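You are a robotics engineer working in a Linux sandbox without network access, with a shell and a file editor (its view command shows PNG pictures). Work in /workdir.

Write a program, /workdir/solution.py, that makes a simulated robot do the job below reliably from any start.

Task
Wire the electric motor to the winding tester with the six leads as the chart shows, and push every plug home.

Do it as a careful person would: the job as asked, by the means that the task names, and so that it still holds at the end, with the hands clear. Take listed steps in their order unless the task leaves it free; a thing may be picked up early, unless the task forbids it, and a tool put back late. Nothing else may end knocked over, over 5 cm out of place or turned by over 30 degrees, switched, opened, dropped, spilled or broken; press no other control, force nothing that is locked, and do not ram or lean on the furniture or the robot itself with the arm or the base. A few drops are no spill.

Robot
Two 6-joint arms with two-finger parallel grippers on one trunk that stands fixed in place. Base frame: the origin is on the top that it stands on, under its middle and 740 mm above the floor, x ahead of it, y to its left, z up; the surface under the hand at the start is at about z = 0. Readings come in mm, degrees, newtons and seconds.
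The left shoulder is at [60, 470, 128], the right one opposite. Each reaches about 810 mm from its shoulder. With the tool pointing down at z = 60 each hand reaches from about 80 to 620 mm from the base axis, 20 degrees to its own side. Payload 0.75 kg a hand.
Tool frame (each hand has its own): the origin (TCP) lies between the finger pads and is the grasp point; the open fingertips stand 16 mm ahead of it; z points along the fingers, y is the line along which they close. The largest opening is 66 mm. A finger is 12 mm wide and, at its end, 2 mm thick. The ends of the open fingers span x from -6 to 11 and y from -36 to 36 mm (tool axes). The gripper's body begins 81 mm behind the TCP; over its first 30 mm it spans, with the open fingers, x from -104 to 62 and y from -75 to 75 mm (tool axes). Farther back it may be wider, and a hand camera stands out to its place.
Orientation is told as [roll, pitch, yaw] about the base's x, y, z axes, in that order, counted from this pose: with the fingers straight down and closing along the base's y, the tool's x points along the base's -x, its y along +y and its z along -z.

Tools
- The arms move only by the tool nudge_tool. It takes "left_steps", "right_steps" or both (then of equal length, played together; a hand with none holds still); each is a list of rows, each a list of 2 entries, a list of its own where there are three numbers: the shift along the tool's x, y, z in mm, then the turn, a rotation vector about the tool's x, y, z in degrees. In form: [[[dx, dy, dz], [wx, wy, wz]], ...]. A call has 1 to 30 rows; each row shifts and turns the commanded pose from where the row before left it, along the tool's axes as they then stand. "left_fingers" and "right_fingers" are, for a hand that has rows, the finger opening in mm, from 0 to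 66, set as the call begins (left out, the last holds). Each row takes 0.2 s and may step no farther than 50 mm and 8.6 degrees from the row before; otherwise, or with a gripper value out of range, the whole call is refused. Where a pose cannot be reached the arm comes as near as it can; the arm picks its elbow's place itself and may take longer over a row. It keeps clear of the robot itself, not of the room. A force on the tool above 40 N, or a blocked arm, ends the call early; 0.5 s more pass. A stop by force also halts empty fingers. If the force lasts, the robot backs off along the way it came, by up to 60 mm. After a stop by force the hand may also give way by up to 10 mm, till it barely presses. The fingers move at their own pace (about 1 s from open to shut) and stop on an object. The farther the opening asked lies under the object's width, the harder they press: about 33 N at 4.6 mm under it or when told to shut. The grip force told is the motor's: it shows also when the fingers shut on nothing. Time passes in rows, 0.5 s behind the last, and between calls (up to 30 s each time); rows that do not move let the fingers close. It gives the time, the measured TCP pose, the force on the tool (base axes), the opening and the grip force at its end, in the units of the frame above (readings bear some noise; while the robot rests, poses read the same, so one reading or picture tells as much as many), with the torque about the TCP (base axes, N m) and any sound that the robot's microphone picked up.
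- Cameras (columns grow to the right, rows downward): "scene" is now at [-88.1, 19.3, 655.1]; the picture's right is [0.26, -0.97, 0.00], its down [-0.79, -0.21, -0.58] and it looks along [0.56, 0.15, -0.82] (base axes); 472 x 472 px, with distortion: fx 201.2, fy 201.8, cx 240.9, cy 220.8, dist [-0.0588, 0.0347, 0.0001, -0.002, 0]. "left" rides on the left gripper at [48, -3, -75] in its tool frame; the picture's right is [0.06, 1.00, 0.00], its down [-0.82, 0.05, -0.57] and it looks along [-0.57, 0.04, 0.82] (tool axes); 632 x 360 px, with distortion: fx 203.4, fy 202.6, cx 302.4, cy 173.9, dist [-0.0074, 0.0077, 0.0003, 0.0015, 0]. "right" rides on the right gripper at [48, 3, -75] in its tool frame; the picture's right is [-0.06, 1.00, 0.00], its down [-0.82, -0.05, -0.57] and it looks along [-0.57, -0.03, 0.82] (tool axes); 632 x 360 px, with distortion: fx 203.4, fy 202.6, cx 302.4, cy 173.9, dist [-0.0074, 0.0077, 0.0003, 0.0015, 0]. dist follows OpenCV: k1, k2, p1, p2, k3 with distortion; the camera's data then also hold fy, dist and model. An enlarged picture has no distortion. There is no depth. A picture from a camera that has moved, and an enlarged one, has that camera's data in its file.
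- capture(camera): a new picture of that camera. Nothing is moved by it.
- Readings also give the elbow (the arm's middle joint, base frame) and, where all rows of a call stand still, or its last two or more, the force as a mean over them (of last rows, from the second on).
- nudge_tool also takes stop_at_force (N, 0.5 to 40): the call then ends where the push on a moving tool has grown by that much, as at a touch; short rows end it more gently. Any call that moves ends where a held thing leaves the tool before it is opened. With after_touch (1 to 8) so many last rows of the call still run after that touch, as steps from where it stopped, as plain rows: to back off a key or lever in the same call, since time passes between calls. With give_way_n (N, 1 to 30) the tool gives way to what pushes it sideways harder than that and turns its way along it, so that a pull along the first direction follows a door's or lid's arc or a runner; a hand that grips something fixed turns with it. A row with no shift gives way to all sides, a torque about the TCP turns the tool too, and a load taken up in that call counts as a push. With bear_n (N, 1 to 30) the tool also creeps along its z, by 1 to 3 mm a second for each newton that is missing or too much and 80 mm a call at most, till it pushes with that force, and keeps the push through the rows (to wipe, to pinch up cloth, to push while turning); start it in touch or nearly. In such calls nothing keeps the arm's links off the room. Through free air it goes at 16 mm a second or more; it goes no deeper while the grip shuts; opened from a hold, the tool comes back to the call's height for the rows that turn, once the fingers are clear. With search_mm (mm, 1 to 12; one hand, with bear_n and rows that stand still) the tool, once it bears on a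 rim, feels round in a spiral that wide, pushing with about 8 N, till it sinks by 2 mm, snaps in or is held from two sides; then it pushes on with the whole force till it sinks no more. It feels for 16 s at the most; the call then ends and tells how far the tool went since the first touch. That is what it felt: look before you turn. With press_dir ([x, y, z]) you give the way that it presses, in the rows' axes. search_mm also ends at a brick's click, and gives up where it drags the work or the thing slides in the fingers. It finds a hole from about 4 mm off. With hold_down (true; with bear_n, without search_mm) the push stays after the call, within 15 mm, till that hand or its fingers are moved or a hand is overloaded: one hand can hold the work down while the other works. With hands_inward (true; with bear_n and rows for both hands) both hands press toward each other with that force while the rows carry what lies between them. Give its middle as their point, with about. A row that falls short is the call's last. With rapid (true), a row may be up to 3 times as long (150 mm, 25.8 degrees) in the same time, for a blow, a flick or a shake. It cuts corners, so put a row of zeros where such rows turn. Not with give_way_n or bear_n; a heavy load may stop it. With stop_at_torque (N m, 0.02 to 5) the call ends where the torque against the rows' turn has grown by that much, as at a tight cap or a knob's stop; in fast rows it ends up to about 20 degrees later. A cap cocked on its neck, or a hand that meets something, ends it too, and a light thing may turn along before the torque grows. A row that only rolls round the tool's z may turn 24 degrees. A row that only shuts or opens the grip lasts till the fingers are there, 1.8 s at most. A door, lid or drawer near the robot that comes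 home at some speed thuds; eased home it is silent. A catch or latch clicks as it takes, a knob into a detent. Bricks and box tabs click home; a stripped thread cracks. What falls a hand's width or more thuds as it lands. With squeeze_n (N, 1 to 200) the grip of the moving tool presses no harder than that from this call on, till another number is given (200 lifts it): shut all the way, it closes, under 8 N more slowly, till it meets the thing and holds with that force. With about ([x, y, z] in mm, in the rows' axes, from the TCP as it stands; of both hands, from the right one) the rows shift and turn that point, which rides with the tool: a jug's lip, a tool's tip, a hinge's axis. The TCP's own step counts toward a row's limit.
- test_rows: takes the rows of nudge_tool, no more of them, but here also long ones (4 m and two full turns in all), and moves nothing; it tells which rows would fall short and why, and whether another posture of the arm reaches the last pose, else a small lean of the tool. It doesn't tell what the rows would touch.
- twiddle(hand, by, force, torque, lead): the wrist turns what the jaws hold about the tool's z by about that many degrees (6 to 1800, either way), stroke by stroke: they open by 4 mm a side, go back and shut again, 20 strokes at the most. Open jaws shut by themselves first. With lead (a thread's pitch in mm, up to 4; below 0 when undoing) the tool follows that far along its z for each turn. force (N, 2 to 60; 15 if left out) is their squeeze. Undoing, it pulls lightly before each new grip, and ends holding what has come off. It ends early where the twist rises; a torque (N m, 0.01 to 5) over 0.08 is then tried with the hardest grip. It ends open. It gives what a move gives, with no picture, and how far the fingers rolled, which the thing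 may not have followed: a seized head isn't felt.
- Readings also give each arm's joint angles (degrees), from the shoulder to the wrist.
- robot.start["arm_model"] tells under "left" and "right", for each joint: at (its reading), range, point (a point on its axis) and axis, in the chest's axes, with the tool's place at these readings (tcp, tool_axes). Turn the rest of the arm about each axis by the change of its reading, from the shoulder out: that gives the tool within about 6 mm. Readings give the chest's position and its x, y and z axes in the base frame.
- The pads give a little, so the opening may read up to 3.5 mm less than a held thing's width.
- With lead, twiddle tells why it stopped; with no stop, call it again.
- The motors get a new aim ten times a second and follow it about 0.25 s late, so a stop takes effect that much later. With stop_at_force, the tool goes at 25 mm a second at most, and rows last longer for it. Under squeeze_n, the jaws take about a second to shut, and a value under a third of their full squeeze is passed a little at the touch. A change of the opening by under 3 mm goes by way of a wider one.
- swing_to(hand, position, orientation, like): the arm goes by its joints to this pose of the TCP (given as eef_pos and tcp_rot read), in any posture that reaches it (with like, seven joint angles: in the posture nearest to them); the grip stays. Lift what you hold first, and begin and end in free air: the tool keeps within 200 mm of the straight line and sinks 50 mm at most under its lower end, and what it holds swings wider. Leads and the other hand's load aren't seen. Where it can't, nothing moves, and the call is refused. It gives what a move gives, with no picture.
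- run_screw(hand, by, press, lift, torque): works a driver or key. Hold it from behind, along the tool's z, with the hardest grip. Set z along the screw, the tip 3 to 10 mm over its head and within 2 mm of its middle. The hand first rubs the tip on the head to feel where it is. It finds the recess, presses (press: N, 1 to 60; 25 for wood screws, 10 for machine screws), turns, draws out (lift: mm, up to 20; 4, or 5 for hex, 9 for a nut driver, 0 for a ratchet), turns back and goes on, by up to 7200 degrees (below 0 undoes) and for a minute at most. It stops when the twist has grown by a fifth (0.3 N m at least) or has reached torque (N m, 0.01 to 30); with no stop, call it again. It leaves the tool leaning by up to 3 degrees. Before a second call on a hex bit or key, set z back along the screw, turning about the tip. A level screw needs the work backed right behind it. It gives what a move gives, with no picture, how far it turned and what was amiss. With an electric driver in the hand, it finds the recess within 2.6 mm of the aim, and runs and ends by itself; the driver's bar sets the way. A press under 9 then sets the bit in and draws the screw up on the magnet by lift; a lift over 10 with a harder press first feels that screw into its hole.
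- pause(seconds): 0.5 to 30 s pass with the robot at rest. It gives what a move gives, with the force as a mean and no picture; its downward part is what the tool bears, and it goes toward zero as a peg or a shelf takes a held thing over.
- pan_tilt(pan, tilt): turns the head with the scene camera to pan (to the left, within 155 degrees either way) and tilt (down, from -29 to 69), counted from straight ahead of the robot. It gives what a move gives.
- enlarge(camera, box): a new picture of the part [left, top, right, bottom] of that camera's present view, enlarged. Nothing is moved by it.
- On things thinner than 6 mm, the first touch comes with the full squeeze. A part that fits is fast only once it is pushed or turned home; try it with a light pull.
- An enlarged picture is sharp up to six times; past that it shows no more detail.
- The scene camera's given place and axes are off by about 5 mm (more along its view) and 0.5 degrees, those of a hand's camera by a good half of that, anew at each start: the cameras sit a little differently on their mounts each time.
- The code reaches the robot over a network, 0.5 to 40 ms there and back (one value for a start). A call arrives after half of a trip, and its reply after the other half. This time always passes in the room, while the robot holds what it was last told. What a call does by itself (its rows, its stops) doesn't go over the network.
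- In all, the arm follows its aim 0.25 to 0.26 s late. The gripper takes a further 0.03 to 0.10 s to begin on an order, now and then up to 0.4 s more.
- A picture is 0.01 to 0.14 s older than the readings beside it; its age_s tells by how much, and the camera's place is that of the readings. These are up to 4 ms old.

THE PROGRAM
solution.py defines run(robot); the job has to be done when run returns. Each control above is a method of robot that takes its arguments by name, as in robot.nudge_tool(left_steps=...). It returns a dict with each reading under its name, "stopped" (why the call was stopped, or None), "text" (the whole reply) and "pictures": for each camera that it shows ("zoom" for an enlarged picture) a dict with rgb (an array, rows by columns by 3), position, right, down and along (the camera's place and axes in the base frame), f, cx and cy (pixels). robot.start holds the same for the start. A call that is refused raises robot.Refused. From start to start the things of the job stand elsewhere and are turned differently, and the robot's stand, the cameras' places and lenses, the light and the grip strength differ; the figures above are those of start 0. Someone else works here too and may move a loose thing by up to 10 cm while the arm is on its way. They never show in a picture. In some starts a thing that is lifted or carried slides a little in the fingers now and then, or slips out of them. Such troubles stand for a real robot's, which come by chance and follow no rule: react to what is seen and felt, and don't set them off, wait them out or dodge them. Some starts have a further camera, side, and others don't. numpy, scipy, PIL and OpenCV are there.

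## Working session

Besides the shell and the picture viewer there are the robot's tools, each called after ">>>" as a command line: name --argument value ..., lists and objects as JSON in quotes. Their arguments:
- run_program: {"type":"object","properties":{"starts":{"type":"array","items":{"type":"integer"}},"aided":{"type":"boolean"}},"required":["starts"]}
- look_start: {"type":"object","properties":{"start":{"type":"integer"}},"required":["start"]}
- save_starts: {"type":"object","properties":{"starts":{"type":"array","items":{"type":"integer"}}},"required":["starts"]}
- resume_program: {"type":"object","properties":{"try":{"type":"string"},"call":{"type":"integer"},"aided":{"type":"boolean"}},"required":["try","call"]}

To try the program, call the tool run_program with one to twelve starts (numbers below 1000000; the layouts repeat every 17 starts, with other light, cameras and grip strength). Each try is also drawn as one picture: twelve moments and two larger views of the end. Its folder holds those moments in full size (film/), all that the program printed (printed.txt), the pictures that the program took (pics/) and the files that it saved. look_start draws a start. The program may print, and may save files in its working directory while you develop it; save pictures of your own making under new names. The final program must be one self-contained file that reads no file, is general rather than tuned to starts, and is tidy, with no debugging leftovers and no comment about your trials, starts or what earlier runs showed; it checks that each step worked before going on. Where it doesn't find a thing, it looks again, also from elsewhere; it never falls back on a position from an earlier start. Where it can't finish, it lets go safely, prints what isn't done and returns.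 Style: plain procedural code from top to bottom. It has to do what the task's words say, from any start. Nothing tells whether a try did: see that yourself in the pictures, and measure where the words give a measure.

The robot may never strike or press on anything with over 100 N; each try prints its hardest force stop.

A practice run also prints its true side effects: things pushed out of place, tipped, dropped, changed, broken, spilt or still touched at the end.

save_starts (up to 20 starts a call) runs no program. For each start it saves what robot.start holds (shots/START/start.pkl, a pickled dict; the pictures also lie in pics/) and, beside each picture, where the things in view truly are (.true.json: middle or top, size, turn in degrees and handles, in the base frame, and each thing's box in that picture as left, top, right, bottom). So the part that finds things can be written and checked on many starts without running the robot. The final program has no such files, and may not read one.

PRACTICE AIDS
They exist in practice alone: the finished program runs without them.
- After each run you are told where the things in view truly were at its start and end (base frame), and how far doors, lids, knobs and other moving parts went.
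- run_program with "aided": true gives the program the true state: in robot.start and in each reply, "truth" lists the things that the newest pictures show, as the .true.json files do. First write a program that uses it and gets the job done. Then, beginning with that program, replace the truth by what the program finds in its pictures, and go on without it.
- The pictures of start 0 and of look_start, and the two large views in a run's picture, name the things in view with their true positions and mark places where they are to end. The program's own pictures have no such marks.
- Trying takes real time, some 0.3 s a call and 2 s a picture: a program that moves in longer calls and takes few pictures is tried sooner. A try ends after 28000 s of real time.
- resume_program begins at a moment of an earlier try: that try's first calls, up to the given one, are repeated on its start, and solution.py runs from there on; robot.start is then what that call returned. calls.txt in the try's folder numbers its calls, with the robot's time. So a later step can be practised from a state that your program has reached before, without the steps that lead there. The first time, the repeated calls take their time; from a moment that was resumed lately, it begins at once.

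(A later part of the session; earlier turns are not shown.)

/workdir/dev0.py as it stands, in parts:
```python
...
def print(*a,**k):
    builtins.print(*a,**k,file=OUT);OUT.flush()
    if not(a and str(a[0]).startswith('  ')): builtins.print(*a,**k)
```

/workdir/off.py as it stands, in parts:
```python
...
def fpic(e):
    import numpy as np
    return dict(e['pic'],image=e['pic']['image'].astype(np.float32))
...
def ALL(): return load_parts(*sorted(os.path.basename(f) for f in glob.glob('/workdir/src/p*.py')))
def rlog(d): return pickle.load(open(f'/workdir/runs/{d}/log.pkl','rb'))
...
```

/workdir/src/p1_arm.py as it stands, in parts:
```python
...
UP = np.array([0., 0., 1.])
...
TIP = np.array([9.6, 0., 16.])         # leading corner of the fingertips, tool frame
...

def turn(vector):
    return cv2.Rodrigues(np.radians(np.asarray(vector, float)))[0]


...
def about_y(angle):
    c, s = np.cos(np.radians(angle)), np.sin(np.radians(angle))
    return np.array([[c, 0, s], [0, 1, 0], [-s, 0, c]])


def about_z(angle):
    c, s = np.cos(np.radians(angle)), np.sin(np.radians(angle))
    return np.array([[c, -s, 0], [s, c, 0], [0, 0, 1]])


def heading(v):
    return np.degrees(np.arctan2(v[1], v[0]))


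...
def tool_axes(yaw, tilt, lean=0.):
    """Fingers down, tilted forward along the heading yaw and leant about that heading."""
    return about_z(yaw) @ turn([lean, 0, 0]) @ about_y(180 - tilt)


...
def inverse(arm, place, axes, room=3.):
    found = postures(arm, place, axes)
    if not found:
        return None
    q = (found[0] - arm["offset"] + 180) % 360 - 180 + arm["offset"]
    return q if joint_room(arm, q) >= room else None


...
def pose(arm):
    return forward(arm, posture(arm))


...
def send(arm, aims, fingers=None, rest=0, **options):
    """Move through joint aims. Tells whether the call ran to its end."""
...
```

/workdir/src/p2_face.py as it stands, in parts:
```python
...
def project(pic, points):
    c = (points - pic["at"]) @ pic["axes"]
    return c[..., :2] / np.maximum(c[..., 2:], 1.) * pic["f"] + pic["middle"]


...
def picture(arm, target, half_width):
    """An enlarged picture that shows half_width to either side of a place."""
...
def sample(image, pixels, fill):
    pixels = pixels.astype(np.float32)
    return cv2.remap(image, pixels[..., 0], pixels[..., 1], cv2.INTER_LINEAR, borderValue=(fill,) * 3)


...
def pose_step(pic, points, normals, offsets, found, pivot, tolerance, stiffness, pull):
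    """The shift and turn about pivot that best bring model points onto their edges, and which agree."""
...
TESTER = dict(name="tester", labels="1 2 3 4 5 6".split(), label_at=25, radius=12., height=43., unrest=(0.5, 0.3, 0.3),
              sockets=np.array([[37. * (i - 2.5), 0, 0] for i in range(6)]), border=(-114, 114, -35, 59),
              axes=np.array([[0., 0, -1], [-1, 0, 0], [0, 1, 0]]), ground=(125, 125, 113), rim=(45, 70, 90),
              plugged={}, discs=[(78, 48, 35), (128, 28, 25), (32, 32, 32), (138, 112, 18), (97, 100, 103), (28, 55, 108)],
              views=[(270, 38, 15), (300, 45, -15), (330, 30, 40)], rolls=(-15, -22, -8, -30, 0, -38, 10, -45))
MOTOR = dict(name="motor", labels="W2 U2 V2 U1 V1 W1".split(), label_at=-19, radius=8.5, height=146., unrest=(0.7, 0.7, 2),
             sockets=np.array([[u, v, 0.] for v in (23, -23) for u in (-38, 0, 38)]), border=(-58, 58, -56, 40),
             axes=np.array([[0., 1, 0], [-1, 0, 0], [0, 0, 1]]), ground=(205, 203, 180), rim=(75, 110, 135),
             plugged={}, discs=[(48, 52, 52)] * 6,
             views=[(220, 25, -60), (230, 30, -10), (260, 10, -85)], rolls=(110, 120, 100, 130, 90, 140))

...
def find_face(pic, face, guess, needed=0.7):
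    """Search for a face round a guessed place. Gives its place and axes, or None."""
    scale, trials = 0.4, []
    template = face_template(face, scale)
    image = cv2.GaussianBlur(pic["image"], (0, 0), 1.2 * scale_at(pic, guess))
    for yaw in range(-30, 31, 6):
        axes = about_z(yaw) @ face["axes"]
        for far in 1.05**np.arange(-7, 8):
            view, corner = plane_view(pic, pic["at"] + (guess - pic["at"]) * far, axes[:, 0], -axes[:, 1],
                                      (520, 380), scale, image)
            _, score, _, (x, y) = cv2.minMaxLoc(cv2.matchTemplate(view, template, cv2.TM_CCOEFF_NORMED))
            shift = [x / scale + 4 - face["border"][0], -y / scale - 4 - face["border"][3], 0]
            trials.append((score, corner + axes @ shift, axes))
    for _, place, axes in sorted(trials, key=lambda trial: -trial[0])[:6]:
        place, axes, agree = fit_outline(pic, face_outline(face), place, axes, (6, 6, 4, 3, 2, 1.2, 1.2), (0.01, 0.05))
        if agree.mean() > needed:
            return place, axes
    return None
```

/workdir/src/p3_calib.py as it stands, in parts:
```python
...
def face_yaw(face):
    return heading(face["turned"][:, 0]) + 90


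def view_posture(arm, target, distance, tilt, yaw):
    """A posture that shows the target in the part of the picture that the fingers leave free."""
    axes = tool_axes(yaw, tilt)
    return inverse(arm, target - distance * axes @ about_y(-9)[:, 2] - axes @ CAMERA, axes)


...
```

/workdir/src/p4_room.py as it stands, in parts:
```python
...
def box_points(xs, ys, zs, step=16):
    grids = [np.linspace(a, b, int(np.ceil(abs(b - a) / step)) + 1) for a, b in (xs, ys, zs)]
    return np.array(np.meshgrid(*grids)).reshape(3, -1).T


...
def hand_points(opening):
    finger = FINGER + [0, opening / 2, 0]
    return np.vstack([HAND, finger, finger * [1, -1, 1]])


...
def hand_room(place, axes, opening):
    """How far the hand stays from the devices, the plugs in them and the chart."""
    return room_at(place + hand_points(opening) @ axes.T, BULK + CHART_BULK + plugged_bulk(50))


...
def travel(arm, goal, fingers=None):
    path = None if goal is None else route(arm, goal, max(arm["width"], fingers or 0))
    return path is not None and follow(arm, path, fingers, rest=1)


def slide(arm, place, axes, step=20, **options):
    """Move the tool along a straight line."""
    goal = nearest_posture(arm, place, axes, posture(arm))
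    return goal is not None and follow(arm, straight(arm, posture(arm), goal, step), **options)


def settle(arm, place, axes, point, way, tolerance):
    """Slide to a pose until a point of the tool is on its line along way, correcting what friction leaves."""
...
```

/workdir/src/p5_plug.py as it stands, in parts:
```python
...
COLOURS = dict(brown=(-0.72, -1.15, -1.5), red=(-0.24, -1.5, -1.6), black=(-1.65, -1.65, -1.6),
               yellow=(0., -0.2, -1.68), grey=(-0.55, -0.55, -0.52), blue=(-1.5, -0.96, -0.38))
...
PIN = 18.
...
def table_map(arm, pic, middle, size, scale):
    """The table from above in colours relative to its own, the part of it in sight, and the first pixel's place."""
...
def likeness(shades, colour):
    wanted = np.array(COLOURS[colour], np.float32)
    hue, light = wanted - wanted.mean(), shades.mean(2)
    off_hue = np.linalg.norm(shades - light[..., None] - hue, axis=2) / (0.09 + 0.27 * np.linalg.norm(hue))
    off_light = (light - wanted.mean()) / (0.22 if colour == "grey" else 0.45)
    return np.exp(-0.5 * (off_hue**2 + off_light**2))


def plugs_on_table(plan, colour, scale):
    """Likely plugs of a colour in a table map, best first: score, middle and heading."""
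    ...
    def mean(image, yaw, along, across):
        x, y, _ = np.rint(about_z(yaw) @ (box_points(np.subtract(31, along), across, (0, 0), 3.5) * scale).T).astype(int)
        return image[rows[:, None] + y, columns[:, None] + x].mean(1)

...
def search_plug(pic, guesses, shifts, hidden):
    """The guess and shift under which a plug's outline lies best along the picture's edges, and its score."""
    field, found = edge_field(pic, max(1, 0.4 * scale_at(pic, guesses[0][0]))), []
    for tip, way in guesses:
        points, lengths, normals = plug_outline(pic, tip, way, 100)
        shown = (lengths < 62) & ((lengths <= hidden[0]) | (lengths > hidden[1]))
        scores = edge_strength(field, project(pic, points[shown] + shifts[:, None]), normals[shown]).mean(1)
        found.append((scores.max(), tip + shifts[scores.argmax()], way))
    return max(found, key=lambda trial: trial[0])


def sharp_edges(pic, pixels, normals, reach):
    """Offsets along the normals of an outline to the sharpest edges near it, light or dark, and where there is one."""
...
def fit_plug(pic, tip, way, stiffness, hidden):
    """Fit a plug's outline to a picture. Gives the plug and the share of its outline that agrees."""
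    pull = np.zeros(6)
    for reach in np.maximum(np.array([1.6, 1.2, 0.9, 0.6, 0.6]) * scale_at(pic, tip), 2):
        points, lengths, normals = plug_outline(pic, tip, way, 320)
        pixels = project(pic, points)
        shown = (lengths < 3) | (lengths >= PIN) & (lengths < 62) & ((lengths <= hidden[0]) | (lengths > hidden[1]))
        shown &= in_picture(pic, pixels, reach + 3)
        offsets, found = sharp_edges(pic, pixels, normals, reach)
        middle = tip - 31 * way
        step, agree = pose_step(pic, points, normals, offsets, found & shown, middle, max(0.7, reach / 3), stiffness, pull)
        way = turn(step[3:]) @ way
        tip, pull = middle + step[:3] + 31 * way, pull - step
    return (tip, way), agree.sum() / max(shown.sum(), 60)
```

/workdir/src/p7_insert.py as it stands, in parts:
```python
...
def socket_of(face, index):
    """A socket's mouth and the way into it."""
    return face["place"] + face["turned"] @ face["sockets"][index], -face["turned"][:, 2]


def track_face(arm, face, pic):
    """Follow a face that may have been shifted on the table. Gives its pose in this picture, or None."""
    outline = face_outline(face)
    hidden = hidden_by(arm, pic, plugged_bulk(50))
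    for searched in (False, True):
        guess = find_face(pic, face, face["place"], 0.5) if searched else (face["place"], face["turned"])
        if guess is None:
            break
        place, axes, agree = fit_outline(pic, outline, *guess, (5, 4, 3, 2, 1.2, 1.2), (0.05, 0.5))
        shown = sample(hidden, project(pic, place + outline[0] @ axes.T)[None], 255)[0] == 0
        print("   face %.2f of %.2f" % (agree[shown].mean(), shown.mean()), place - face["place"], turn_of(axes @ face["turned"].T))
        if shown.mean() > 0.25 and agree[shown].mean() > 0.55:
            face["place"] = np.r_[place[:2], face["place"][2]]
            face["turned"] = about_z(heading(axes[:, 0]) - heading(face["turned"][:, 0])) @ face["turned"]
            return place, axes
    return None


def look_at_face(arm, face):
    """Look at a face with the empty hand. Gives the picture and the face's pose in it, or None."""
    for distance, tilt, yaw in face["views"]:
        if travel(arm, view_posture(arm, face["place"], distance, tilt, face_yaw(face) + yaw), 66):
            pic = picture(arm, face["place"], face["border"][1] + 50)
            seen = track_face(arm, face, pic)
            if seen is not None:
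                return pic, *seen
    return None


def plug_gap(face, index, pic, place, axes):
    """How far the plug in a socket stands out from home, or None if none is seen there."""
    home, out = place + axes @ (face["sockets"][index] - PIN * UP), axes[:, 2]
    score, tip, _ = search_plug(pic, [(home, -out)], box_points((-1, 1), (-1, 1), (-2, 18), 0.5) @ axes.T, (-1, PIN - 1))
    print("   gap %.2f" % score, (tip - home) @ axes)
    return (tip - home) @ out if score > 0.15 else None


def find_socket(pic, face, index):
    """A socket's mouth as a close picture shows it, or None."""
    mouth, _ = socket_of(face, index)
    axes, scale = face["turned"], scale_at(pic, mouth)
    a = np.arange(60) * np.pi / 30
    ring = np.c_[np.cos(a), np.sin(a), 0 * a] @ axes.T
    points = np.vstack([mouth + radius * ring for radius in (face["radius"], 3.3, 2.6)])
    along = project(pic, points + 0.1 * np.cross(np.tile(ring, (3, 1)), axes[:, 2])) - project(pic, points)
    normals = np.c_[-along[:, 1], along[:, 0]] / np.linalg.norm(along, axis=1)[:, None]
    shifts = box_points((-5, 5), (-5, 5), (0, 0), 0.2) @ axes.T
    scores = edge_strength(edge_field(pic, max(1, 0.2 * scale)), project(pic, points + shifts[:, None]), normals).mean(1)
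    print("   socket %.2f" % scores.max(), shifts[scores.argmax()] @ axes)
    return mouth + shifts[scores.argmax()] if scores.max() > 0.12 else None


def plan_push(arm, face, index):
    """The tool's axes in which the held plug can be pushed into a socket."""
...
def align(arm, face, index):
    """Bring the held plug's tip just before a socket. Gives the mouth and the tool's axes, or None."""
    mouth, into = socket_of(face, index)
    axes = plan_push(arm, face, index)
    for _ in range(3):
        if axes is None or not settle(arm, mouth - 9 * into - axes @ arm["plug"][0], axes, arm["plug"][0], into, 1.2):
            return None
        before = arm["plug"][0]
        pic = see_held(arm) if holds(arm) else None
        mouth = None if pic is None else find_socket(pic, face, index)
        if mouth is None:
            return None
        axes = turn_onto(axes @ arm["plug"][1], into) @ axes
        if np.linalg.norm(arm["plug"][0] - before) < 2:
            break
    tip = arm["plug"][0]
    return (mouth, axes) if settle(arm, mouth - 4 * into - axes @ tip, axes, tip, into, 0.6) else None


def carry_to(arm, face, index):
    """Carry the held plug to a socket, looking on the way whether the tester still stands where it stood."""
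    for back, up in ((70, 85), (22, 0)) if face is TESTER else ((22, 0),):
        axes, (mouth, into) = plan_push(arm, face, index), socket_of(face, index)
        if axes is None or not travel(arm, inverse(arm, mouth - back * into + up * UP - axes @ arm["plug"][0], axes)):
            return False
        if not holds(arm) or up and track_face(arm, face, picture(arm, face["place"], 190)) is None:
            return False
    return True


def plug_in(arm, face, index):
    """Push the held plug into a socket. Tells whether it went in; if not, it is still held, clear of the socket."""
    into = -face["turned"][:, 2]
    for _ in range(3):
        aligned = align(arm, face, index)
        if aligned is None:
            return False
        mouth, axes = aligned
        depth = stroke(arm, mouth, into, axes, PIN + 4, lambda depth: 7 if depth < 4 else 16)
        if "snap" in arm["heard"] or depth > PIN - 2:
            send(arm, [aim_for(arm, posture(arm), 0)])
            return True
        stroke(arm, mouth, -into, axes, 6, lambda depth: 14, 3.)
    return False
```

View /workdir/start0/pics/000_scene.png

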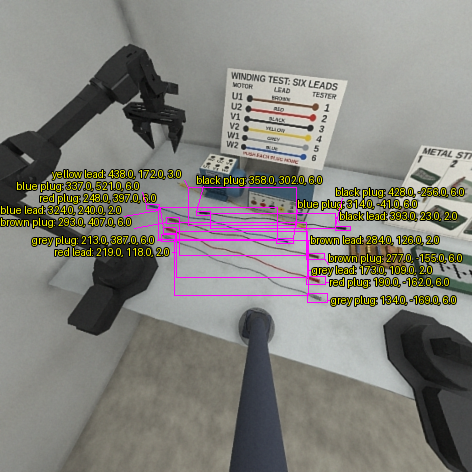

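View /workdir/runs/018_start1/film.png

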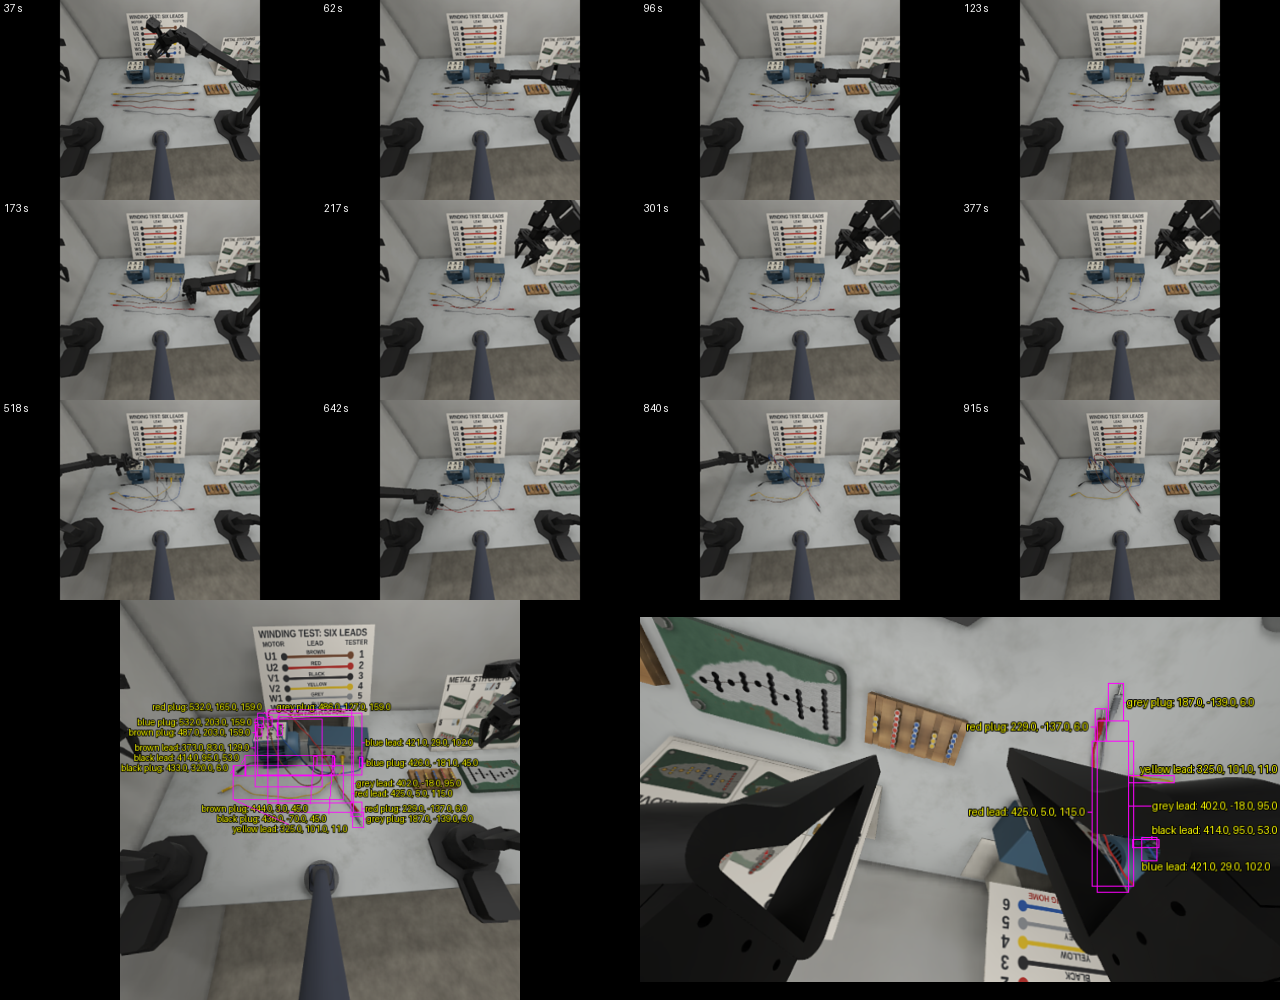

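```bash
cd /workdir && sed -n 1,75p runs/018_start1/out.txt; cat t23.py; cat t24.py
```

```text
tester black 0
      [pic 0 call 25]
      [pic 1 call 27]
      [pic 2 call 28]
   on table 0.48 0.73 [ 401.59 -309.67    5.51] -90.43094857996591
   grasp (24, 0, 0)
      [pic 3 call 30]
   on table 0.52 0.91 [ 403.68 -309.21    3.93] -89.59401584176285
   closed 10.7 [-2.   -1.02  0.75] [-2.7  0.4  7.5]
      [pic 4 call 38]
   held 0.73 [-22.33  -0.33  23.05] [-52.25  -1.3   23.48] [-22.62   0.    22.95]
   roll -15
      [pic 5 call 40]
   face 0.78 of 0.30 [ 0.32 -0.16 -0.64] [0.1  0.25 0.05]
   roll -15
   roll -15
      [pic 6 call 43]
   held 0.77 [-22.36  -0.26  22.97] [-52.32  -1.19  23.34] [-22.33  -0.33  23.05]
   socket 0.51 [-0.  -0.6 -0. ]
   push 0.0 [-0.43  1.23 -0.99] [ 0.03  0.38 -0.53] -1.8964113626304142 
   push 0.0 [0.38 0.53 1.49] [ 0.02  0.25 -0.84] -3.237006851394448 
   push 0.0 [0.02 0.39 3.88] [ 0.02  0.25 -1.04] -3.7821752779155573 
   push 0.0 [0.02 0.48 5.07] [ 0.02  0.25 -1.29] -5.595183861991177 
   push 1.2 [0.04 0.51 6.48] [ 0.02  0.23 -1.56] -7.758735704835298 
   push 2.1 [ 0.01  0.43 10.3 ] [ 0.01  0.18 -1.8 ] -5.3234212816036415 
   push 0.0 [-0.45  0.29 11.27] [ 0.03  0.32 -1.91] -7.274455749699598 
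   push 1.6 [-0.34  0.56 12.41] [ 0.03  0.43 -2.17] -9.984029597223975 
   push 2.8 [-0.28  0.35 13.3 ] [ 0.04  0.47 -2.34] -11.25918807691685 
   push 4.5 [-0.29  0.15 13.77] [ 0.04  0.49 -2.41] -13.236710505573063 
   push 6.8 [-0.26  0.32 16.47] [ 0.04  0.5  -2.58] -11.807906303561639 snap
      [pic 7 call 62]
   face 1.00 of 0.94 [ 0.02  0.56 -0.56] [0.09 0.16 0.07]
   gap 0.46 [-0.  0.  1.]
True
snap t_black at call 62
tester yellow 0
      [pic 8 call 64]
      [pic 9 call 65]
   on table 0.43 0.60 [ 326.05 -219.55    5.59] -90.86987768215776
   grasp (24, 0, 0)
      [pic 10 call 67]
   on table 0.46 0.86 [ 327.33 -219.9     4.21] -90.5783950088767
   closed 10.7 [-0.77 -0.08  4.01] [-1.9  1.8 16. ]
      [pic 11 call 74]
   held 0.69 [-21.89  -0.18  25.91] [-52.26  -0.81  23.48] [-22.12   0.    26.3 ]
   held again 0.69 [-22.23  -0.2   26.17] [-52.45  -0.78  23.05]
   roll -15
      [pic 12 call 76]
   face 0.97 of 0.32 [ 0.19 -0.75 -0.45] [ 0.13  0.14 -0.06]
   roll -15
   roll -15
      [pic 13 call 81]
   held 0.74 [-21.79  -0.26  26.41] [-52.08  -1.09  23.87] [-22.23  -0.2   26.17]
   socket 0.48 [-0.  -0.8 -0. ]
   push 0.0 [-1.91 -0.65 -2.15] [0.08 0.85 0.56] -3.1273944195731476 
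   push 0.7 [-0.02 -0.12  0.96] [0.08 0.84 0.62] -3.814798287535707 
   push 0.0 [ 0.5  -0.33  1.61] [0.05 0.54 0.71] -6.864452284721883 
   push 2.0 [ 0.75 -0.36  1.78] [0.01 0.12 0.79] -9.481073864621221 
   push 4.8 [0.12 0.23 4.97] [0.01 0.05 0.65] -2.9023444713604523 
   push 3.0 [0.3  0.23 6.98] [-0.01 -0.13  0.48] -5.266342589060255 
   push 3.0 [0.3  0.19 9.23] [-0.03 -0.33  0.33] -5.644709055177284 
   push 2.6 [ 0.06  0.19 10.56] [-0.04 -0.43  0.2 ] -6.017910257998134 
   push 3.6 [ 0.08  0.2  11.97] [-0.05 -0.56  0.07] -9.542074996649978 
   push 4.5 [ 0.04  0.08 12.25] [-0.06 -0.68 -0.  ] -8.826898695242011 
   push 7.1 [ 0.03  0.05 13.41] [-0.07 -0.81 -0.07] -12.32820677709667 
   push 8.3 [-0.08 -0.09 15.67] [-0.08 -0.93 -0.05] -9.990144954753005 
   push 7.9 [ 0.02  0.3  17.57] [-0.1  -1.06 -0.24] -11.847661699579643 snap
      [pic 14 call 103]
   face 0.99 of 0.90 [ 0.13  0.43 -0.3 ] [ 0.09  0.1  -0.02]
   gap 0.50 [-0.   0.  -0.5]
True
snap t_yellow at call 103
tester blue 0
      [pic 15 call 105]
      [pic 16 call 106]
from off import *
globals().update(ALL())
np.set_printoptions(precision=2,suppress=True,linewidth=220)
P=[e for e in rlog('018_start1') if e['tag']=='pic']
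for k,yaw in((155,120),(106,97),(109,97),(115,78),(130,85),(133,85),(60,85),(64,-98),(2,-90),(9,-90),(61,90),(62,90)):
    e=P[k];pic=fpic(e);print(k,e['args'][0]);t=time.time()
    for f in(0,180): plug_on_table(pic,e['args'][0],yaw+f+np.array([0,-8,-4,4,8]),(0,10),24,5)
print(time.time()-t)
for k,yaw in((107,97),(131,85),(134,85),(156,-58),(3,-90),(65,-98)):
    e=P[k];pic=fpic(e);print(k,e['args'][0]);t=time.time()
    plug_on_table(pic,e['args'][0]*[1,1,0]+6*UP,yaw+np.array([0,-4,4]),(0,-6,6,12,18),8,8)
print(time.time()-t)
from off import *
globals().update(ALL())
P=[e for e in rlog('018_start1') if e['tag']=='pic'];ims=[]
def env(e):
    for f,(pl,T),pg in zip((MOTOR,TESTER),e['faces'],e['plugged']): f['place'],f['turned'],f['plugged']=pl,T,pg
    return e['arm'],fpic(e)
for k in(59,63,114,120):
    a,pic=env(P[k]);pl=table_map(a,pic,P[k]['args'][0],(640,480),1.)
    ims+=[pic['image'],np.clip(np.exp(pl[0])*200,0,255)*pl[1][...,None],likeness(pl[0],'grey')*255*pl[1]]
grid(ims,'a',3,632)
```

```bash
cd /workdir && grep -E "face|gap|^motor|^tester" runs/018_start1/out.txt | head -90
```

```text
tester black 0
   face 0.78 of 0.30 [ 0.32 -0.16 -0.64] [0.1  0.25 0.05]
   face 1.00 of 0.94 [ 0.02  0.56 -0.56] [0.09 0.16 0.07]
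   gap 0.46 [-0.  0.  1.]
tester yellow 0
   face 0.97 of 0.32 [ 0.19 -0.75 -0.45] [ 0.13  0.14 -0.06]
   face 0.99 of 0.90 [ 0.13  0.43 -0.3 ] [ 0.09  0.1  -0.02]
   gap 0.50 [-0.   0.  -0.5]
tester blue 0
   face 1.00 of 0.49 [-0.15 -0.33 -0.4 ] [ 0.06  0.15 -0.1 ]
   face 1.00 of 0.86 [-0.01 -0.07 -0.28] [0.06 0.16 0.03]
   gap 0.47 [-0.5  1.   1. ]
tester brown 0
   face 0.55 of 0.35 [-0.25  0.38 -0.63] [0.12 0.28 0.05]
   face 1.00 of 0.86 [-0.17  0.14 -0.43] [0.1  0.16 0.04]
tester brown 1
   face 0.59 of 0.36 [-0.11  0.17 -0.96] [0.16 0.17 0.03]
   face 1.00 of 0.80 [ 0.4   0.15 -0.3 ] [ 0.08  0.09 -0.03]
   gap 0.45 [-0.5 -0.5  0. ]
tester red 0
   face 0.41 of 0.26 [-0.14 -0.   -0.81] [ 0.11  0.37 -0.  ]
   face 1.00 of 0.80 [-0.13  0.24 -0.62] [0.06 0.13 0.11]
tester red 1
   face 0.32 of 0.23 [-0.05 -0.2  -0.65] [ 0.03  0.4  -0.11]
   face 0.99 of 0.80 [-0.05 -0.2  -0.82] [ 0.01  0.18 -0.08]
tester red 2
   face 0.40 of 0.25 [-0.06 -0.2  -0.6 ] [ 0.07  0.41 -0.11]
   face 1.00 of 0.80 [ 0.   -0.15 -0.41] [0.09 0.13 0.01]
tester red 3
   face 0.35 of 0.25 [-0.32 -0.06 -0.77] [ 0.05  0.33 -0.11]
   face 1.00 of 0.79 [ 0.09 -0.04 -0.73] [0.12 0.11 0.05]
tester grey 0
   face 1.00 of 0.80 [-0.19  0.01 -0.46] [ 0.05  0.12 -0.04]
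tester grey 1
   face 1.00 of 0.79 [-0.22  0.07 -0.61] [ 0.04  0.18 -0.  ]
tester grey 2
   face 1.00 of 0.80 [ 0.1  -0.22 -0.48] [ 0.03  0.16 -0.09]
tester grey 3
   face 1.00 of 0.33 [ 0.14 -0.11 -0.16] [0.12 0.14 0.06]
   face 1.00 of 0.79 [-0.05  0.25 -0.46] [ 0.05  0.13 -0.02]
   face 1.00 of 0.90 [-0.61 -0.21 -0.15] [ 0.02  0.17 -0.03]
motor yellow 0
   face 1.00 of 0.92 [ 0.32  0.15 -0.11] [0.06 0.1  0.02]
motor yellow 1
motor yellow 2
motor yellow 3
motor grey 0
   face 1.00 of 0.91 [-0.47 -0.22 -0.31] [ 0.03  0.15 -0.01]
motor grey 1
motor grey 2
motor grey 3
   face 0.99 of 0.82 [ 0.54  0.21 -0.16] [0.06 0.11 0.12]
   gap 0.52 [-0.5  0.   1. ]
motor red 0
   face 1.00 of 0.73 [-0.16 -0.01  0.09] [ 0.04  0.12 -0.09]
   gap 0.63 [-1. -1.  2.]
motor black 0
   face 1.00 of 0.73 [-0.13 -0.07 -0.15] [-0.02  0.13 -0.01]
motor black 1
   face 1.00 of 0.71 [ 0.07 -0.04  0.14] [-0.    0.15  0.04]
motor black 2
   face 0.99 of 0.72 [ 0.17  0.2  -0.06] [0.07 0.12 0.04]
motor black 3
   face 1.00 of 0.71 [-0.16 -0.15  0.01] [-0.03  0.07 -0.05]
motor blue 0
   face 0.94 of 0.62 [ 0.2   0.   -0.17] [0.02 0.09 0.02]
   gap 0.56 [-0.5 -1.   1.5]
motor brown 0
   face 0.92 of 0.53 [ 0.16 -0.11 -0.23] [0.01 0.07 0.01]
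   gap 0.61 [-0.5 -0.5  2. ]
```

```bash
cd /workdir && grep -n -A42 "^motor grey 0" runs/018_start1/out.txt | head -100; cat runs/018_start1/calls.txt | sed -n 20,66p | cut -c1-150
```

```text
367:motor grey 0
368-      [pic 114 call 417]
369-      [pic 115 call 418]
370-   on table 0.25 0.49 [187.69 222.22   6.02] 77.57918172790338
371-      [pic 116 call 420]
372-      [pic 117 call 421]
373-   on table 0.12 0.19 [106.79 439.25   5.98] 49.29550045774029
374-      [pic 118 call 422]
375-   on table 0.12 0.20 [107.28 439.54   5.99] 49.25207368626169
376-      [pic 119 call 423]
377-   on table 0.10 0.18 [ 74.94 535.84   5.99] 158.73709742907096
378-      [pic 120 call 425]
379-      [pic 121 call 426]
380-   on table 0.25 0.92 [186.05 217.82   6.44] 79.19425965120041
381-   grasp (24, 0, 0)
382-      [pic 122 call 428]
383-   on table 0.34 0.91 [187.71 216.71   7.24] 78.67891512244152
384-   closed 10.7 [-0.48 -1.58  0.39] [-0.3 -2.2  9.6]
385-      [pic 123 call 433]
386-   held 0.70 [-24.01  -0.7   24.43] [-51.82   0.07  24.45] [-25.11   0.    23.68]
387-   held again 0.70 [-24.01  -0.7   24.43] [-51.82   0.07  24.45]
388-   roll 110
389-   roll 110
390-      [pic 124 call 438]
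391-   held 0.74 [-23.8   -0.7   23.82] [-51.92   0.05  24.23] [-24.01  -0.7   24.43]
392-   socket 0.62 [ 0.8  0.8 -0. ]
393-   push 0.0 [ 0.29 -0.32 -2.32] [ 0.08  0.2  -0.  ] -2.701011259847503 
394-   push 0.2 [-0.09 -0.34 -2.13] [-0.02  0.34 -0.  ] -3.4996812548053833 
395-   push 2.9 [-0.54 -0.25 -1.83] [-0.31  0.37 -0.  ] -7.001486567375614 
396-   push 5.5 [-0.54 -0.26 -1.75] [-0.61  0.39 -0.  ] -6.702969943186151 
397-   push 7.0 [-0.54 -0.25 -1.63] [-0.91  0.42 -0.  ] -8.903561848985465 
398-   push 7.0 [-0.28  0.13 -1.18] [-1.01  0.31  0.  ] -10.703298671809858 
399-   push 7.0 [-0.39  0.13 -1.04] [-1.17  0.18  0.  ] -13.305205299592856 
400-   push 7.0 [-0.03  1.2   2.5 ] [-0.98 -0.39  0.  ] -2.9007293851913114 
401-   push 4.7 [-0.27  1.33  8.37] [-0.88 -1.06  0.  ] -4.1031907726364985 
402-   push 0.0 [-0.3   1.15  8.47] [-0.83 -1.65  0.  ] -5.30747916999412 
403-   push 2.9 [-0.28  0.95  8.55] [-0.81 -2.14  0.  ] -5.4054241541140975 
404-   push 5.7 [-0.59 -0.2   8.7 ] [-1.12 -2.15  0.  ] -9.707906060053489 
405-   push 8.5 [-0.51 -0.33  9.4 ] [-1.42 -2.09  0.  ] -13.106641840329864 
406-   push 10.5 [-0.5  -0.33  9.5 ] [-1.72 -2.02  0.  ] -13.005038089199383 
407-   push 13.3 [-0.37 -0.25  9.96] [-1.94 -1.97  0.  ] -14.90274574417461 
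408-   push 15.6 [-0.27 -0.34 10.46] [-2.13 -1.85  0.  ] -15.60636920101526 
409-   push 16.0 [-0.19 -0.29 10.81] [-2.27 -1.75  0.  ] -17.905213571870537 
20 34.1 s enlarge
21 36.9 s nudge_tool
22 37.0 s enlarge
23 40.8 s nudge_tool
24 44.4 s nudge_tool
25 44.4 s enlarge
26 46.1 s nudge_tool
27 46.1 s enlarge
28 46.2 s enlarge
29 49.0 s nudge_tool
30 49.0 s enlarge
31 50.0 s nudge_tool
32 50.8 s nudge_tool
33 51.5 s nudge_tool
34 52.2 s nudge_tool
35 53.3 s nudge_tool
36 54.9 s nudge_tool
37 56.2 s nudge_tool
38 56.2 s enlarge
39 60.4 s nudge_tool
40 60.4 s enlarge
41 62.0 s nudge_tool
42 62.7 s nudge_tool
43 62.8 s enlarge
44 63.6 s nudge_tool
45 64.4 s nudge_tool
46 65.1 s nudge_tool
47 65.8 s nudge_tool
48 66.5 s nudge_tool
49 67.3 s nudge_tool
50 68.0 s nudge_tool
51 68.7 s nudge_tool
52 69.4 s nudge_tool
53 70.2 s nudge_tool
54 70.9 s nudge_tool
55 71.6 s nudge_tool
56 72.4 s nudge_tool
57 73.2 s nudge_tool
58 73.9 s nudge_tool
59 75.2 s nudge_tool
60 76.3 s nudge_tool
61 78.1 s nudge_tool
62 78.1 s enlarge
63 82.1 s nudge_tool
64 82.1 s enlarge
65 82.2 s enlarge
66 85.0 s nudge_tool
```

```bash
cd /workdir && cp -r src src_v018 && python - <<'EOF'
import re
def sub(f,a,b,n=1):
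    s=open(f).read(); assert s.count(a)>=1,(f,a); open(f,'w').write(s.replace(a,b) if n==0 else s.replace(a,b,n))
f='src/p5_plug.py'
sub(f,'"""The guess and shift under which a plug\'s outline lies best along the picture\'s edges, and its score."""',
      '"""Shift each guessed plug to where its outline lies best along the picture\'s edges. Gives scores and plugs, best first."""')
sub(f,'''        found.append((scores.max(), tip + shifts[scores.argmax()], way))
    return max(found, key=lambda trial: trial[0])''','''        found.append((scores.max(), (tip + shifts[scores.argmax()], way)))
    return sorted(found, key=score_of, reverse=True)''')
sub(f,'"""Fit a plug\'s outline to a picture. Gives the plug and the share of its outline that agrees."""','"""Fit a plug\'s outline to a picture. Gives the share of its outline that agrees, and the plug."""')
sub(f,'return (tip, way), agree.sum() / max(shown.sum(), 60)','return agree.sum() / max(shown.sum(), 60), (tip, way)')
sub('src/p1_arm.py','''def turn(vector):''','''def score_of(trial):
    return trial[0]


def turn(vector):''')
sub('src/p2_face.py','sorted(trials, key=lambda trial: -trial[0])[:6]','sorted(trials, key=score_of, reverse=True)[:6]')
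sub('src/p2_face.py','rolls=(-15, -22, -8, -30, 0, -38, 10, -45))','rolls=(-15, -22, -8, -30, 0, -38, 10, -45), push=16)')
sub('src/p2_face.py','rolls=(110, 120, 100, 130, 90, 140))','rolls=(110, 120, 100, 130, 90, 140), push=28)')
EOF
cat > src/p6_pick.py <<'EOF'


# ---------------------------------------------------------------- finding and picking up plugs

SEARCH = dict(left=[(290, 250), (290, 400), (270, 110), (430, 400), (140, 230), (430, 540), (270, -30)],
              right=[(260, -150), (260, -300), (270, -10), (420, -330), (120, -130), (270, 130)])
ON_TABLE = np.diag([0.01, 0.01, 1, 0.1, 0.1, 0.01])
GRIP = 33.                             # where along a plug it is held
TILT = 28                              # of the fingers toward the pin of a plug that they hold


def plug_colour(plan, plug, scale):
    shades, _, corner = plan
    points = plug[0] - corner - box_points((20, 48), (-3, 3), (0, 0), 1.5) @ about_z(heading(plug[1])).T
    body = np.median(sample(shades, points[None, :, :2] * scale, 0), axis=1, keepdims=True)
    return max(COLOURS, key=lambda colour: likeness(body, colour)[0, 0])


def plug_on_table(pic, middle, yaws, pitches, along, across):
    """Search round a place on the table for a plug and fit it. Gives how well it fits, and the plug."""
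    ways = [about_z(yaw) @ about_y(pitch)[:, 0] for yaw in yaws for pitch in pitches]
    shifts = box_points((-along, along), (-across, across), (0, 0), 1) @ about_z(yaws[0]).T
    trials = search_plug(pic, [(middle + 31 * way + UP * max(-12 * way[2], 0), way) for way in ways], shifts, (0, 0))
    share, plug = max((fit_plug(pic, *plug, ON_TABLE, (0, 0)) for _, plug in trials[:3]), key=score_of)
    print("   on table %.2f %.2f" % (trials[0][0], share), plug[0] - 31 * plug[1], round(heading(plug[1])), round(57 * plug[1][2]))
    return share, plug


def overlook(arm, x, y):
    """Go to where the hand's camera has a good view of a part of the table, and map it."""
    target = np.array([x, y, 6.])
    for distance, yaw in product((440, 380, 320), arm["side"] * np.array([80, 50, 0, -80])):
        if travel(arm, view_posture(arm, target, distance, -8, yaw), 66):
            return table_map(arm, picture(arm, target, 290), target, (640, 480), 1.)
    return None


def confirm_plug(arm, colour, middle, yaw):
    """Take a closer picture of what may be a plug of a colour. Gives how well it fits one, and the plug."""
    pic = picture(arm, middle, 90)
    share, plug = max((plug_on_table(pic, middle, yaw + flip + np.array([0, -8, -4, 4, 8]), (0, 10), 24, 5)
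                       for flip in (0, 180)), key=score_of)
    return share * (plug_colour(table_map(arm, pic, middle, (160, 160), 2.), plug, 2.) == colour), plug


def find_plug(arm, colour):
    """Look over the table for a loose plug of a colour, on the arm's own side first."""
    best = (0.55, None)
    for x, y in SEARCH[arm["name"]]:
        plan = overlook(arm, x, y)
        for score, middle, yaw in plugs_on_table(plan, colour, 1.)[:3] if plan else []:
            print("   candidate %.2f" % score, middle, yaw)
            best = max(best, confirm_plug(arm, colour, middle, yaw), key=score_of)
            if best[0] > 0.72:
                return best[1]
    return best[1]


def grasp_pose(plug, tilt, lean, twist, floor):
    """The pose that has the plug between the fingers and their lowest corner at floor, and the way in."""
    dip = np.clip(-np.degrees(plug[1][2]), 0, 15)
    axes = tool_axes(heading(plug[1]) + twist, tilt - dip, lean)
    spot, inward = plug[0] - GRIP * plug[1], axes @ about_y(tilt - dip)[:, 2]
    lowest = min((axes @ (TIP + [0, y, 0]))[2] for y in (-7.5, 7.5))
    return spot - inward * (6 + lowest - floor) / inward[2], axes, inward


def plan_grasp(arm, plug):
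    """The most upright grasp that the arm can reach and the hand has room for: tilt, lean and twist."""
    grasps = product((TILT, 24, 34, 20, 8, -8), (0, *np.outer((10, 17, 24, 31, 38, 45), (1, -1)).ravel()), (0, -12, 12, -24, 24))
    for grasp in sorted(grasps, key=lambda g: 2 * abs(g[0] - TILT) + 25 * (g[0] < 20) + abs(g[1]) + 1.3 * abs(g[2])):
        place, axes, inward = grasp_pose(plug, *grasp, 0)
        if all(inverse(arm, place - back * inward, axes) is not None and hand_room(place - back * inward, axes, 18) > 6
               for back in (0, 45)):
            return grasp
    return None


def see_held(arm):
    """Measure how the plug lies in the fingers. Gives the picture, or None if the plug isn't seen there."""
    place, axes = pose(arm)
    tip, way = place + axes @ arm["plug"][0], axes @ arm["plug"][1]
    pic = picture(arm, tip - 28 * way, 52)
    frame = np.c_[way, axes[:, 1], np.cross(way, axes[:, 1])]
    stiffness = np.kron(np.eye(2), frame) @ np.diag([1, 0.3, 3, 1, 0.5, 0.5]) @ np.kron(np.eye(2), frame).T
    share, plug = fit_plug(pic, tip, way, stiffness, (19, 44))
    print("   held %.2f" % share, axes.T @ (plug[0] - place), axes.T @ plug[1] * 57.3, arm["plug"][0])
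    if share < 0.8:
        ways = [turn(pitch * axes[:, 1]) @ way for pitch in range(-24, 25, 4)]
        trials = search_plug(pic, [(tip + GRIP * (other - way), other) for other in ways],
                             box_points((-12, 12), (-2, 2), (-3, 3), 1) @ frame.T, (19, 44))
        share, plug = max([(share + 0.06, plug)] + [fit_plug(pic, *guess, stiffness, (19, 44)) for _, guess in trials[:4]], key=score_of)
        print("   held again %.2f" % share, axes.T @ (plug[0] - place), axes.T @ plug[1] * 57.3)
    if share < 0.55:
        return None
    arm["plug"] = axes.T @ (plug[0] - place), axes.T @ plug[1]
    return pic


def holds(arm):
    return 9 < arm["width"] < 12.5


def let_go(arm):
    """Open the fingers and draw them off the plug."""
    way = arm.pop("plug")[1]
    send(arm, [], 20, rest=3)
    place, axes = pose(arm)
    return slide(arm, place + 45 * axes @ np.cross(way, [0, 1, 0]), axes)


def pick_up(arm, plug, anchor, opening=17, floor=-1.5):
    """Grasp a plug that lies on the table and lift it. Its lead may be fixed at anchor."""
    grasp = plan_grasp(arm, plug)
    print("   grasp", grasp)
    if grasp is None:
        return False
    place, axes, inward = grasp_pose(plug, *grasp, floor)
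    if not travel(arm, inverse(arm, place - 45 * inward, axes), opening):
        return False
    middle = (plug[0] - 31 * plug[1]) * [1, 1, 0] + 6 * UP
    share, plug = plug_on_table(picture(arm, middle, 55), middle, heading(plug[1]) + np.array([0, -4, 4]), (0, -6, 6, 12, 18), 8, 8)
    place, axes, inward = grasp_pose(plug, *grasp, floor)
    if not (share > 0.6 and settle(arm, place - 14 * inward, axes, TIP, inward, 0.8) and slide(arm, place, axes, 5, free=False)):
        return False
    send(arm, [], 0, rest=4)
    now, now_axes = pose(arm)
    way = about_y(grasp[0]) @ [-1, 0, 0]
    arm["plug"], arm["anchor"] = (now_axes.T @ (plug[0] - GRIP * plug[1] - now) * [1, 0, 1] + GRIP * way, way), anchor
    print("   closed", arm["width"], now - place, arm["force"])
    if holds(arm) and slide(arm, place - 45 * inward, axes, 15, rest=1) and holds(arm) and see_held(arm):
        return True
    put_down(arm, plug)
    return False


def put_down(arm, *spots):
    """Lay the held plug on the table, at the first spot (a plug's tip and way) with room for the hand, and let go."""
    held_tip, held_way = arm["plug"]
    tilt = np.degrees(np.arctan2(held_way[2], -held_way[0]))
    for (tip, way), lean, twist in product(spots if arm["width"] > 3 else (), (0, 15, -15, 30, -30, 45, -45), (0, -25, 25)):
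        axes = tool_axes(heading(way) + twist, tilt, lean)
        place = tip - 31 * way - axes @ (held_tip - 31 * held_way)
        place[2] = max(6.5 - (axes @ held_tip)[2], -(hand_points(12) @ axes.T)[:, 2].min())
        if hand_room(place, axes, 20) > 4 and inverse(arm, place, axes) is not None and (
                np.linalg.norm(place - pose(arm)[0]) < 25 or travel(arm, inverse(arm, place + 25 * UP, axes))):
            slide(arm, place, axes, 8, free=False)
            break
    return let_go(arm)
EOF
python - <<'EOF'
def sub(f,a,b,n=1):
    s=open(f).read(); assert s.count(a)>=1,(f,a); open(f,'w').write(s.replace(a,b) if n==0 else s.replace(a,b,n))
f='/workdir/src/p7_insert.py'
sub(f,'''        if shown.mean() > 0.25 and agree[shown].mean() > 0.55:
            face["place"] = np.r_[place[:2], face["place"][2]]
            face["turned"] = about_z(heading(axes[:, 0]) - heading(face["turned"][:, 0])) @ face["turned"]
            return place, axes
    return None
''','''        if shown.mean() > 0.25 and agree[shown].mean() > 0.7:
            face["place"], face["turned"] = place, axes
            return True
    return False
''')
sub(f,'Gives its pose in this picture, or None."""\n    outline','Tells whether the picture shows it."""\n    outline')
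sub(f,'''    """Look at a face with the empty hand. Gives the picture and the face's pose in it, or None."""''','''    """Look at a face and note where it stands. Gives the picture, or None."""''')
sub(f,'''face_yaw(face) + yaw), 66):
            pic = picture(arm, face["place"], face["border"][1] + 50)
            seen = track_face(arm, face, pic)
            if seen is not None:
                return pic, *seen
''','''face_yaw(face) + yaw), None if "plug" in arm else 66):
            pic = picture(arm, face["place"], face["border"][1] + 50)
            if track_face(arm, face, pic):
                return pic
''')
sub(f,'''def plug_gap(face, index, pic, place, axes):''','''def plug_gap(face, index, pic):''')
sub(f,'''    home, out = place + axes @ (face["sockets"][index] - PIN * UP), axes[:, 2]
    score, tip, _ = search_plug(pic, [(home, -out)], box_points((-1, 1), (-1, 1), (-2, 18), 0.5) @ axes.T, (-1, PIN - 1))
    print("   gap %.2f" % score, (tip - home) @ axes)
    return (tip - home) @ out if score > 0.15 else None
''','''    (mouth, into), axes = socket_of(face, index), face["turned"]
    home = mouth + PIN * into
    score, (tip, _) = search_plug(pic, [(home, into)], box_points((-1, 1), (-1, 1), (-2, 18), 0.5) @ axes.T, (-1, PIN - 1))[0]
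    print("   gap %.2f" % score, (tip - home) @ axes)
    return (home - tip) @ into if score > 0.15 else None
''')
sub(f,'(face["radius"], 3.3, 2.6)','(face["radius"], 3.2, 2.5)')
sub(f,'''    return mouth + shifts[scores.argmax()] if scores.max() > 0.12 else None
''','''    if scores.max() < 0.12:
        return None
    mouth = mouth + shifts[scores.argmax()]
    for _ in range(2):
        points = mouth + face["radius"] * ring
        edges = sharp_edges(pic, project(pic, points), normals[:len(ring)], 0.5 * scale)
        step, agree = pose_step(pic, points, normals[:len(ring)], *edges, mouth, 0.5, np.diag([1, 1, 1, 1e4, 1e4, 1e4]), np.zeros(6))
        print("   rim %.2f" % agree.mean(), step[:3] @ axes)
        mouth = mouth + step[:3]
    return mouth
''')
sub(f,'a = np.arange(60) * np.pi / 30','a = np.arange(90) * np.pi / 45')
sub(f,'mouth - 9 * into - axes','mouth - 12 * into - axes')
sub(f,'''    for back, up in ((70, 85), (22, 0)) if face is TESTER else ((22, 0),):
        axes, (mouth, into) = plan_push(arm, face, index), socket_of(face, index)
        if axes is None or not travel(arm, inverse(arm, mouth - back * into + up * UP - axes @ arm["plug"][0], axes)):
            return False
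        if not holds(arm) or up and track_face(arm, face, picture(arm, face["place"], 190)) is None:
            return False
    return True
''','''    if plan_push(arm, face, index) is None or face is TESTER and look_at_face(arm, face) is None:
        return False
    axes, (mouth, into) = plan_push(arm, face, index), socket_of(face, index)
    return axes is not None and travel(arm, inverse(arm, mouth - 22 * into - axes @ arm["plug"][0], axes)) and holds(arm)
''')
sub(f,'7 if depth < 4 else 16','7 if depth < 4 else face["push"]')
EOF
cat src/p7_insert.py | sed -n 1,80p
```

```text
# ---------------------------------------------------------------- plugging in

STIFFNESS = np.array([2.5, 4., 5., 1.8, 3.5, 0.25])     # of the joints, N m per degree


def socket_of(face, index):
    """A socket's mouth and the way into it."""
    return face["place"] + face["turned"] @ face["sockets"][index], -face["turned"][:, 2]


def track_face(arm, face, pic):
    """Follow a face that may have been shifted on the table. Tells whether the picture shows it."""
    outline = face_outline(face)
    hidden = hidden_by(arm, pic, plugged_bulk(50))
    for searched in (False, True):
        guess = find_face(pic, face, face["place"], 0.5) if searched else (face["place"], face["turned"])
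        if guess is None:
            break
        place, axes, agree = fit_outline(pic, outline, *guess, (5, 4, 3, 2, 1.2, 1.2), (0.05, 0.5))
        shown = sample(hidden, project(pic, place + outline[0] @ axes.T)[None], 255)[0] == 0
        print("   face %.2f of %.2f" % (agree[shown].mean(), shown.mean()), place - face["place"], turn_of(axes @ face["turned"].T))
        if shown.mean() > 0.25 and agree[shown].mean() > 0.7:
            face["place"], face["turned"] = place, axes
            return True
    return False


def look_at_face(arm, face):
    """Look at a face and note where it stands. Gives the picture, or None."""
    for distance, tilt, yaw in face["views"]:
        if travel(arm, view_posture(arm, face["place"], distance, tilt, face_yaw(face) + yaw), None if "plug" in arm else 66):
            pic = picture(arm, face["place"], face["border"][1] + 50)
            if track_face(arm, face, pic):
                return pic
    return None


def plug_gap(face, index, pic):
    """How far the plug in a socket stands out from home, or None if none is seen there."""
    (mouth, into), axes = socket_of(face, index), face["turned"]
    home = mouth + PIN * into
    score, (tip, _) = search_plug(pic, [(home, into)], box_points((-1, 1), (-1, 1), (-2, 18), 0.5) @ axes.T, (-1, PIN - 1))[0]
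    print("   gap %.2f" % score, (tip - home) @ axes)
    return (home - tip) @ into if score > 0.15 else None


def find_socket(pic, face, index):
    """A socket's mouth as a close picture shows it, or None."""
    mouth, _ = socket_of(face, index)
    axes, scale = face["turned"], scale_at(pic, mouth)
    a = np.arange(90) * np.pi / 45
    ring = np.c_[np.cos(a), np.sin(a), 0 * a] @ axes.T
    points = np.vstack([mouth + radius * ring for radius in (face["radius"], 3.2, 2.5)])
    along = project(pic, points + 0.1 * np.cross(np.tile(ring, (3, 1)), axes[:, 2])) - project(pic, points)
    normals = np.c_[-along[:, 1], along[:, 0]] / np.linalg.norm(along, axis=1)[:, None]
    shifts = box_points((-5, 5), (-5, 5), (0, 0), 0.2) @ axes.T
    scores = edge_strength(edge_field(pic, max(1, 0.2 * scale)), project(pic, points + shifts[:, None]), normals).mean(1)
    print("   socket %.2f" % scores.max(), shifts[scores.argmax()] @ axes)
    if scores.max() < 0.12:
        return None
    mouth = mouth + shifts[scores.argmax()]
    for _ in range(2):
        points = mouth + face["radius"] * ring
        edges = sharp_edges(pic, project(pic, points), normals[:len(ring)], 0.5 * scale)
        step, agree = pose_step(pic, points, normals[:len(ring)], *edges, mouth, 0.5, np.diag([1, 1, 1, 1e4, 1e4, 1e4]), np.zeros(6))
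        print("   rim %.2f" % agree.mean(), step[:3] @ axes)
        mouth = mouth + step[:3]
    return mouth


def plan_push(arm, face, index):
    """The tool's axes in which the held plug can be pushed into a socket."""
    (tip, way), (mouth, into) = arm["plug"], socket_of(face, index)
    inward = unit(np.cross([0, 1, 0], way))
    for roll in face["rolls"]:
        across = face["turned"] @ about_z(roll) @ [0, -1, 0]
        axes = np.c_[into, across, np.cross(into, across)] @ np.array([way, inward, np.cross(way, inward)])
        places = [mouth + depth * into - axes @ tip for depth in (-15, PIN)]
```

```bash
cd /workdir && sed -i 's/np.clip(-np.degrees(plug\[1\]\[2\]), 0, 15)/np.clip(-np.degrees(plug[1][2]), -8, 15)/' src/p6_pick.py && cat > t25.py <<'EOF'
from off import *
globals().update(ALL())
np.set_printoptions(precision=2,suppress=True,linewidth=220)
P=[e for e in rlog('018_start1') if e['tag']=='pic'];ims=[]
for k,e in enumerate(P):
    if e['name']!='see_held': continue
    pic=fpic(e);a=e['arm'];p,A=pose(a);tip=p+A@a['plug'][0]
    for f,(pl,T) in zip((MOTOR,TESTER),e['faces']):
        f['place'],f['turned']=pl,T
        for i in range(6):
            m,n=socket_of(f,i)
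            if np.linalg.norm(m-tip)<15:
                t=time.time();m2=find_socket(pic,f,i);print(k,f['name'],i,(m2-m)@T,round(time.time()-t,2))
EOF
python t25.py
```

```text
   socket 0.53 [-0.2 -0.6  0. ]
   rim 0.70 [ 0.09 -0.2  -0.48]
   rim 0.68 [-0.01 -0.05 -0.1 ]
6 tester 2 [-0.12 -0.85 -0.58] 0.17
   socket 0.49 [-0.  -0.8 -0. ]
   rim 0.60 [-0.14  0.1  -0.1 ]
   rim 0.68 [-0.01  0.    0.01]
13 tester 3 [-0.14 -0.69 -0.1 ] 0.11
   socket 0.50 [-0.2 -0.4  0. ]
   rim 0.70 [-0.   -0.42 -0.74]
   rim 0.70 [-0.   -0.07 -0.13]
20 tester 5 [-0.2  -0.89 -0.87] 0.1
   socket 0.52 [-0.2 -0.6  0. ]
   rim 0.69 [-0.03 -0.12 -0.27]
   rim 0.70 [-0.01 -0.   -0.01]
33 tester 0 [-0.24 -0.72 -0.28] 0.11
   socket 0.42 [-0.  -0.4 -0. ]
   rim 0.62 [-0.1  -0.16 -0.31]
   rim 0.64 [-0.01  0.01  0.01]
95 tester 4 [-0.1  -0.54 -0.29] 0.1
   socket 0.09 [-4.8  2.4 -0. ]Traceback (most recent call last):
  File "/workdir/t25.py", line 13, in <module>
    t=time.time();m2=find_socket(pic,f,i);print(k,f['name'],i,(m2-m)@T,round(time.time()-t,2))
                                                               ~~^~
TypeError: unsupported operand type(s) for -: 'NoneType' and 'float'
```

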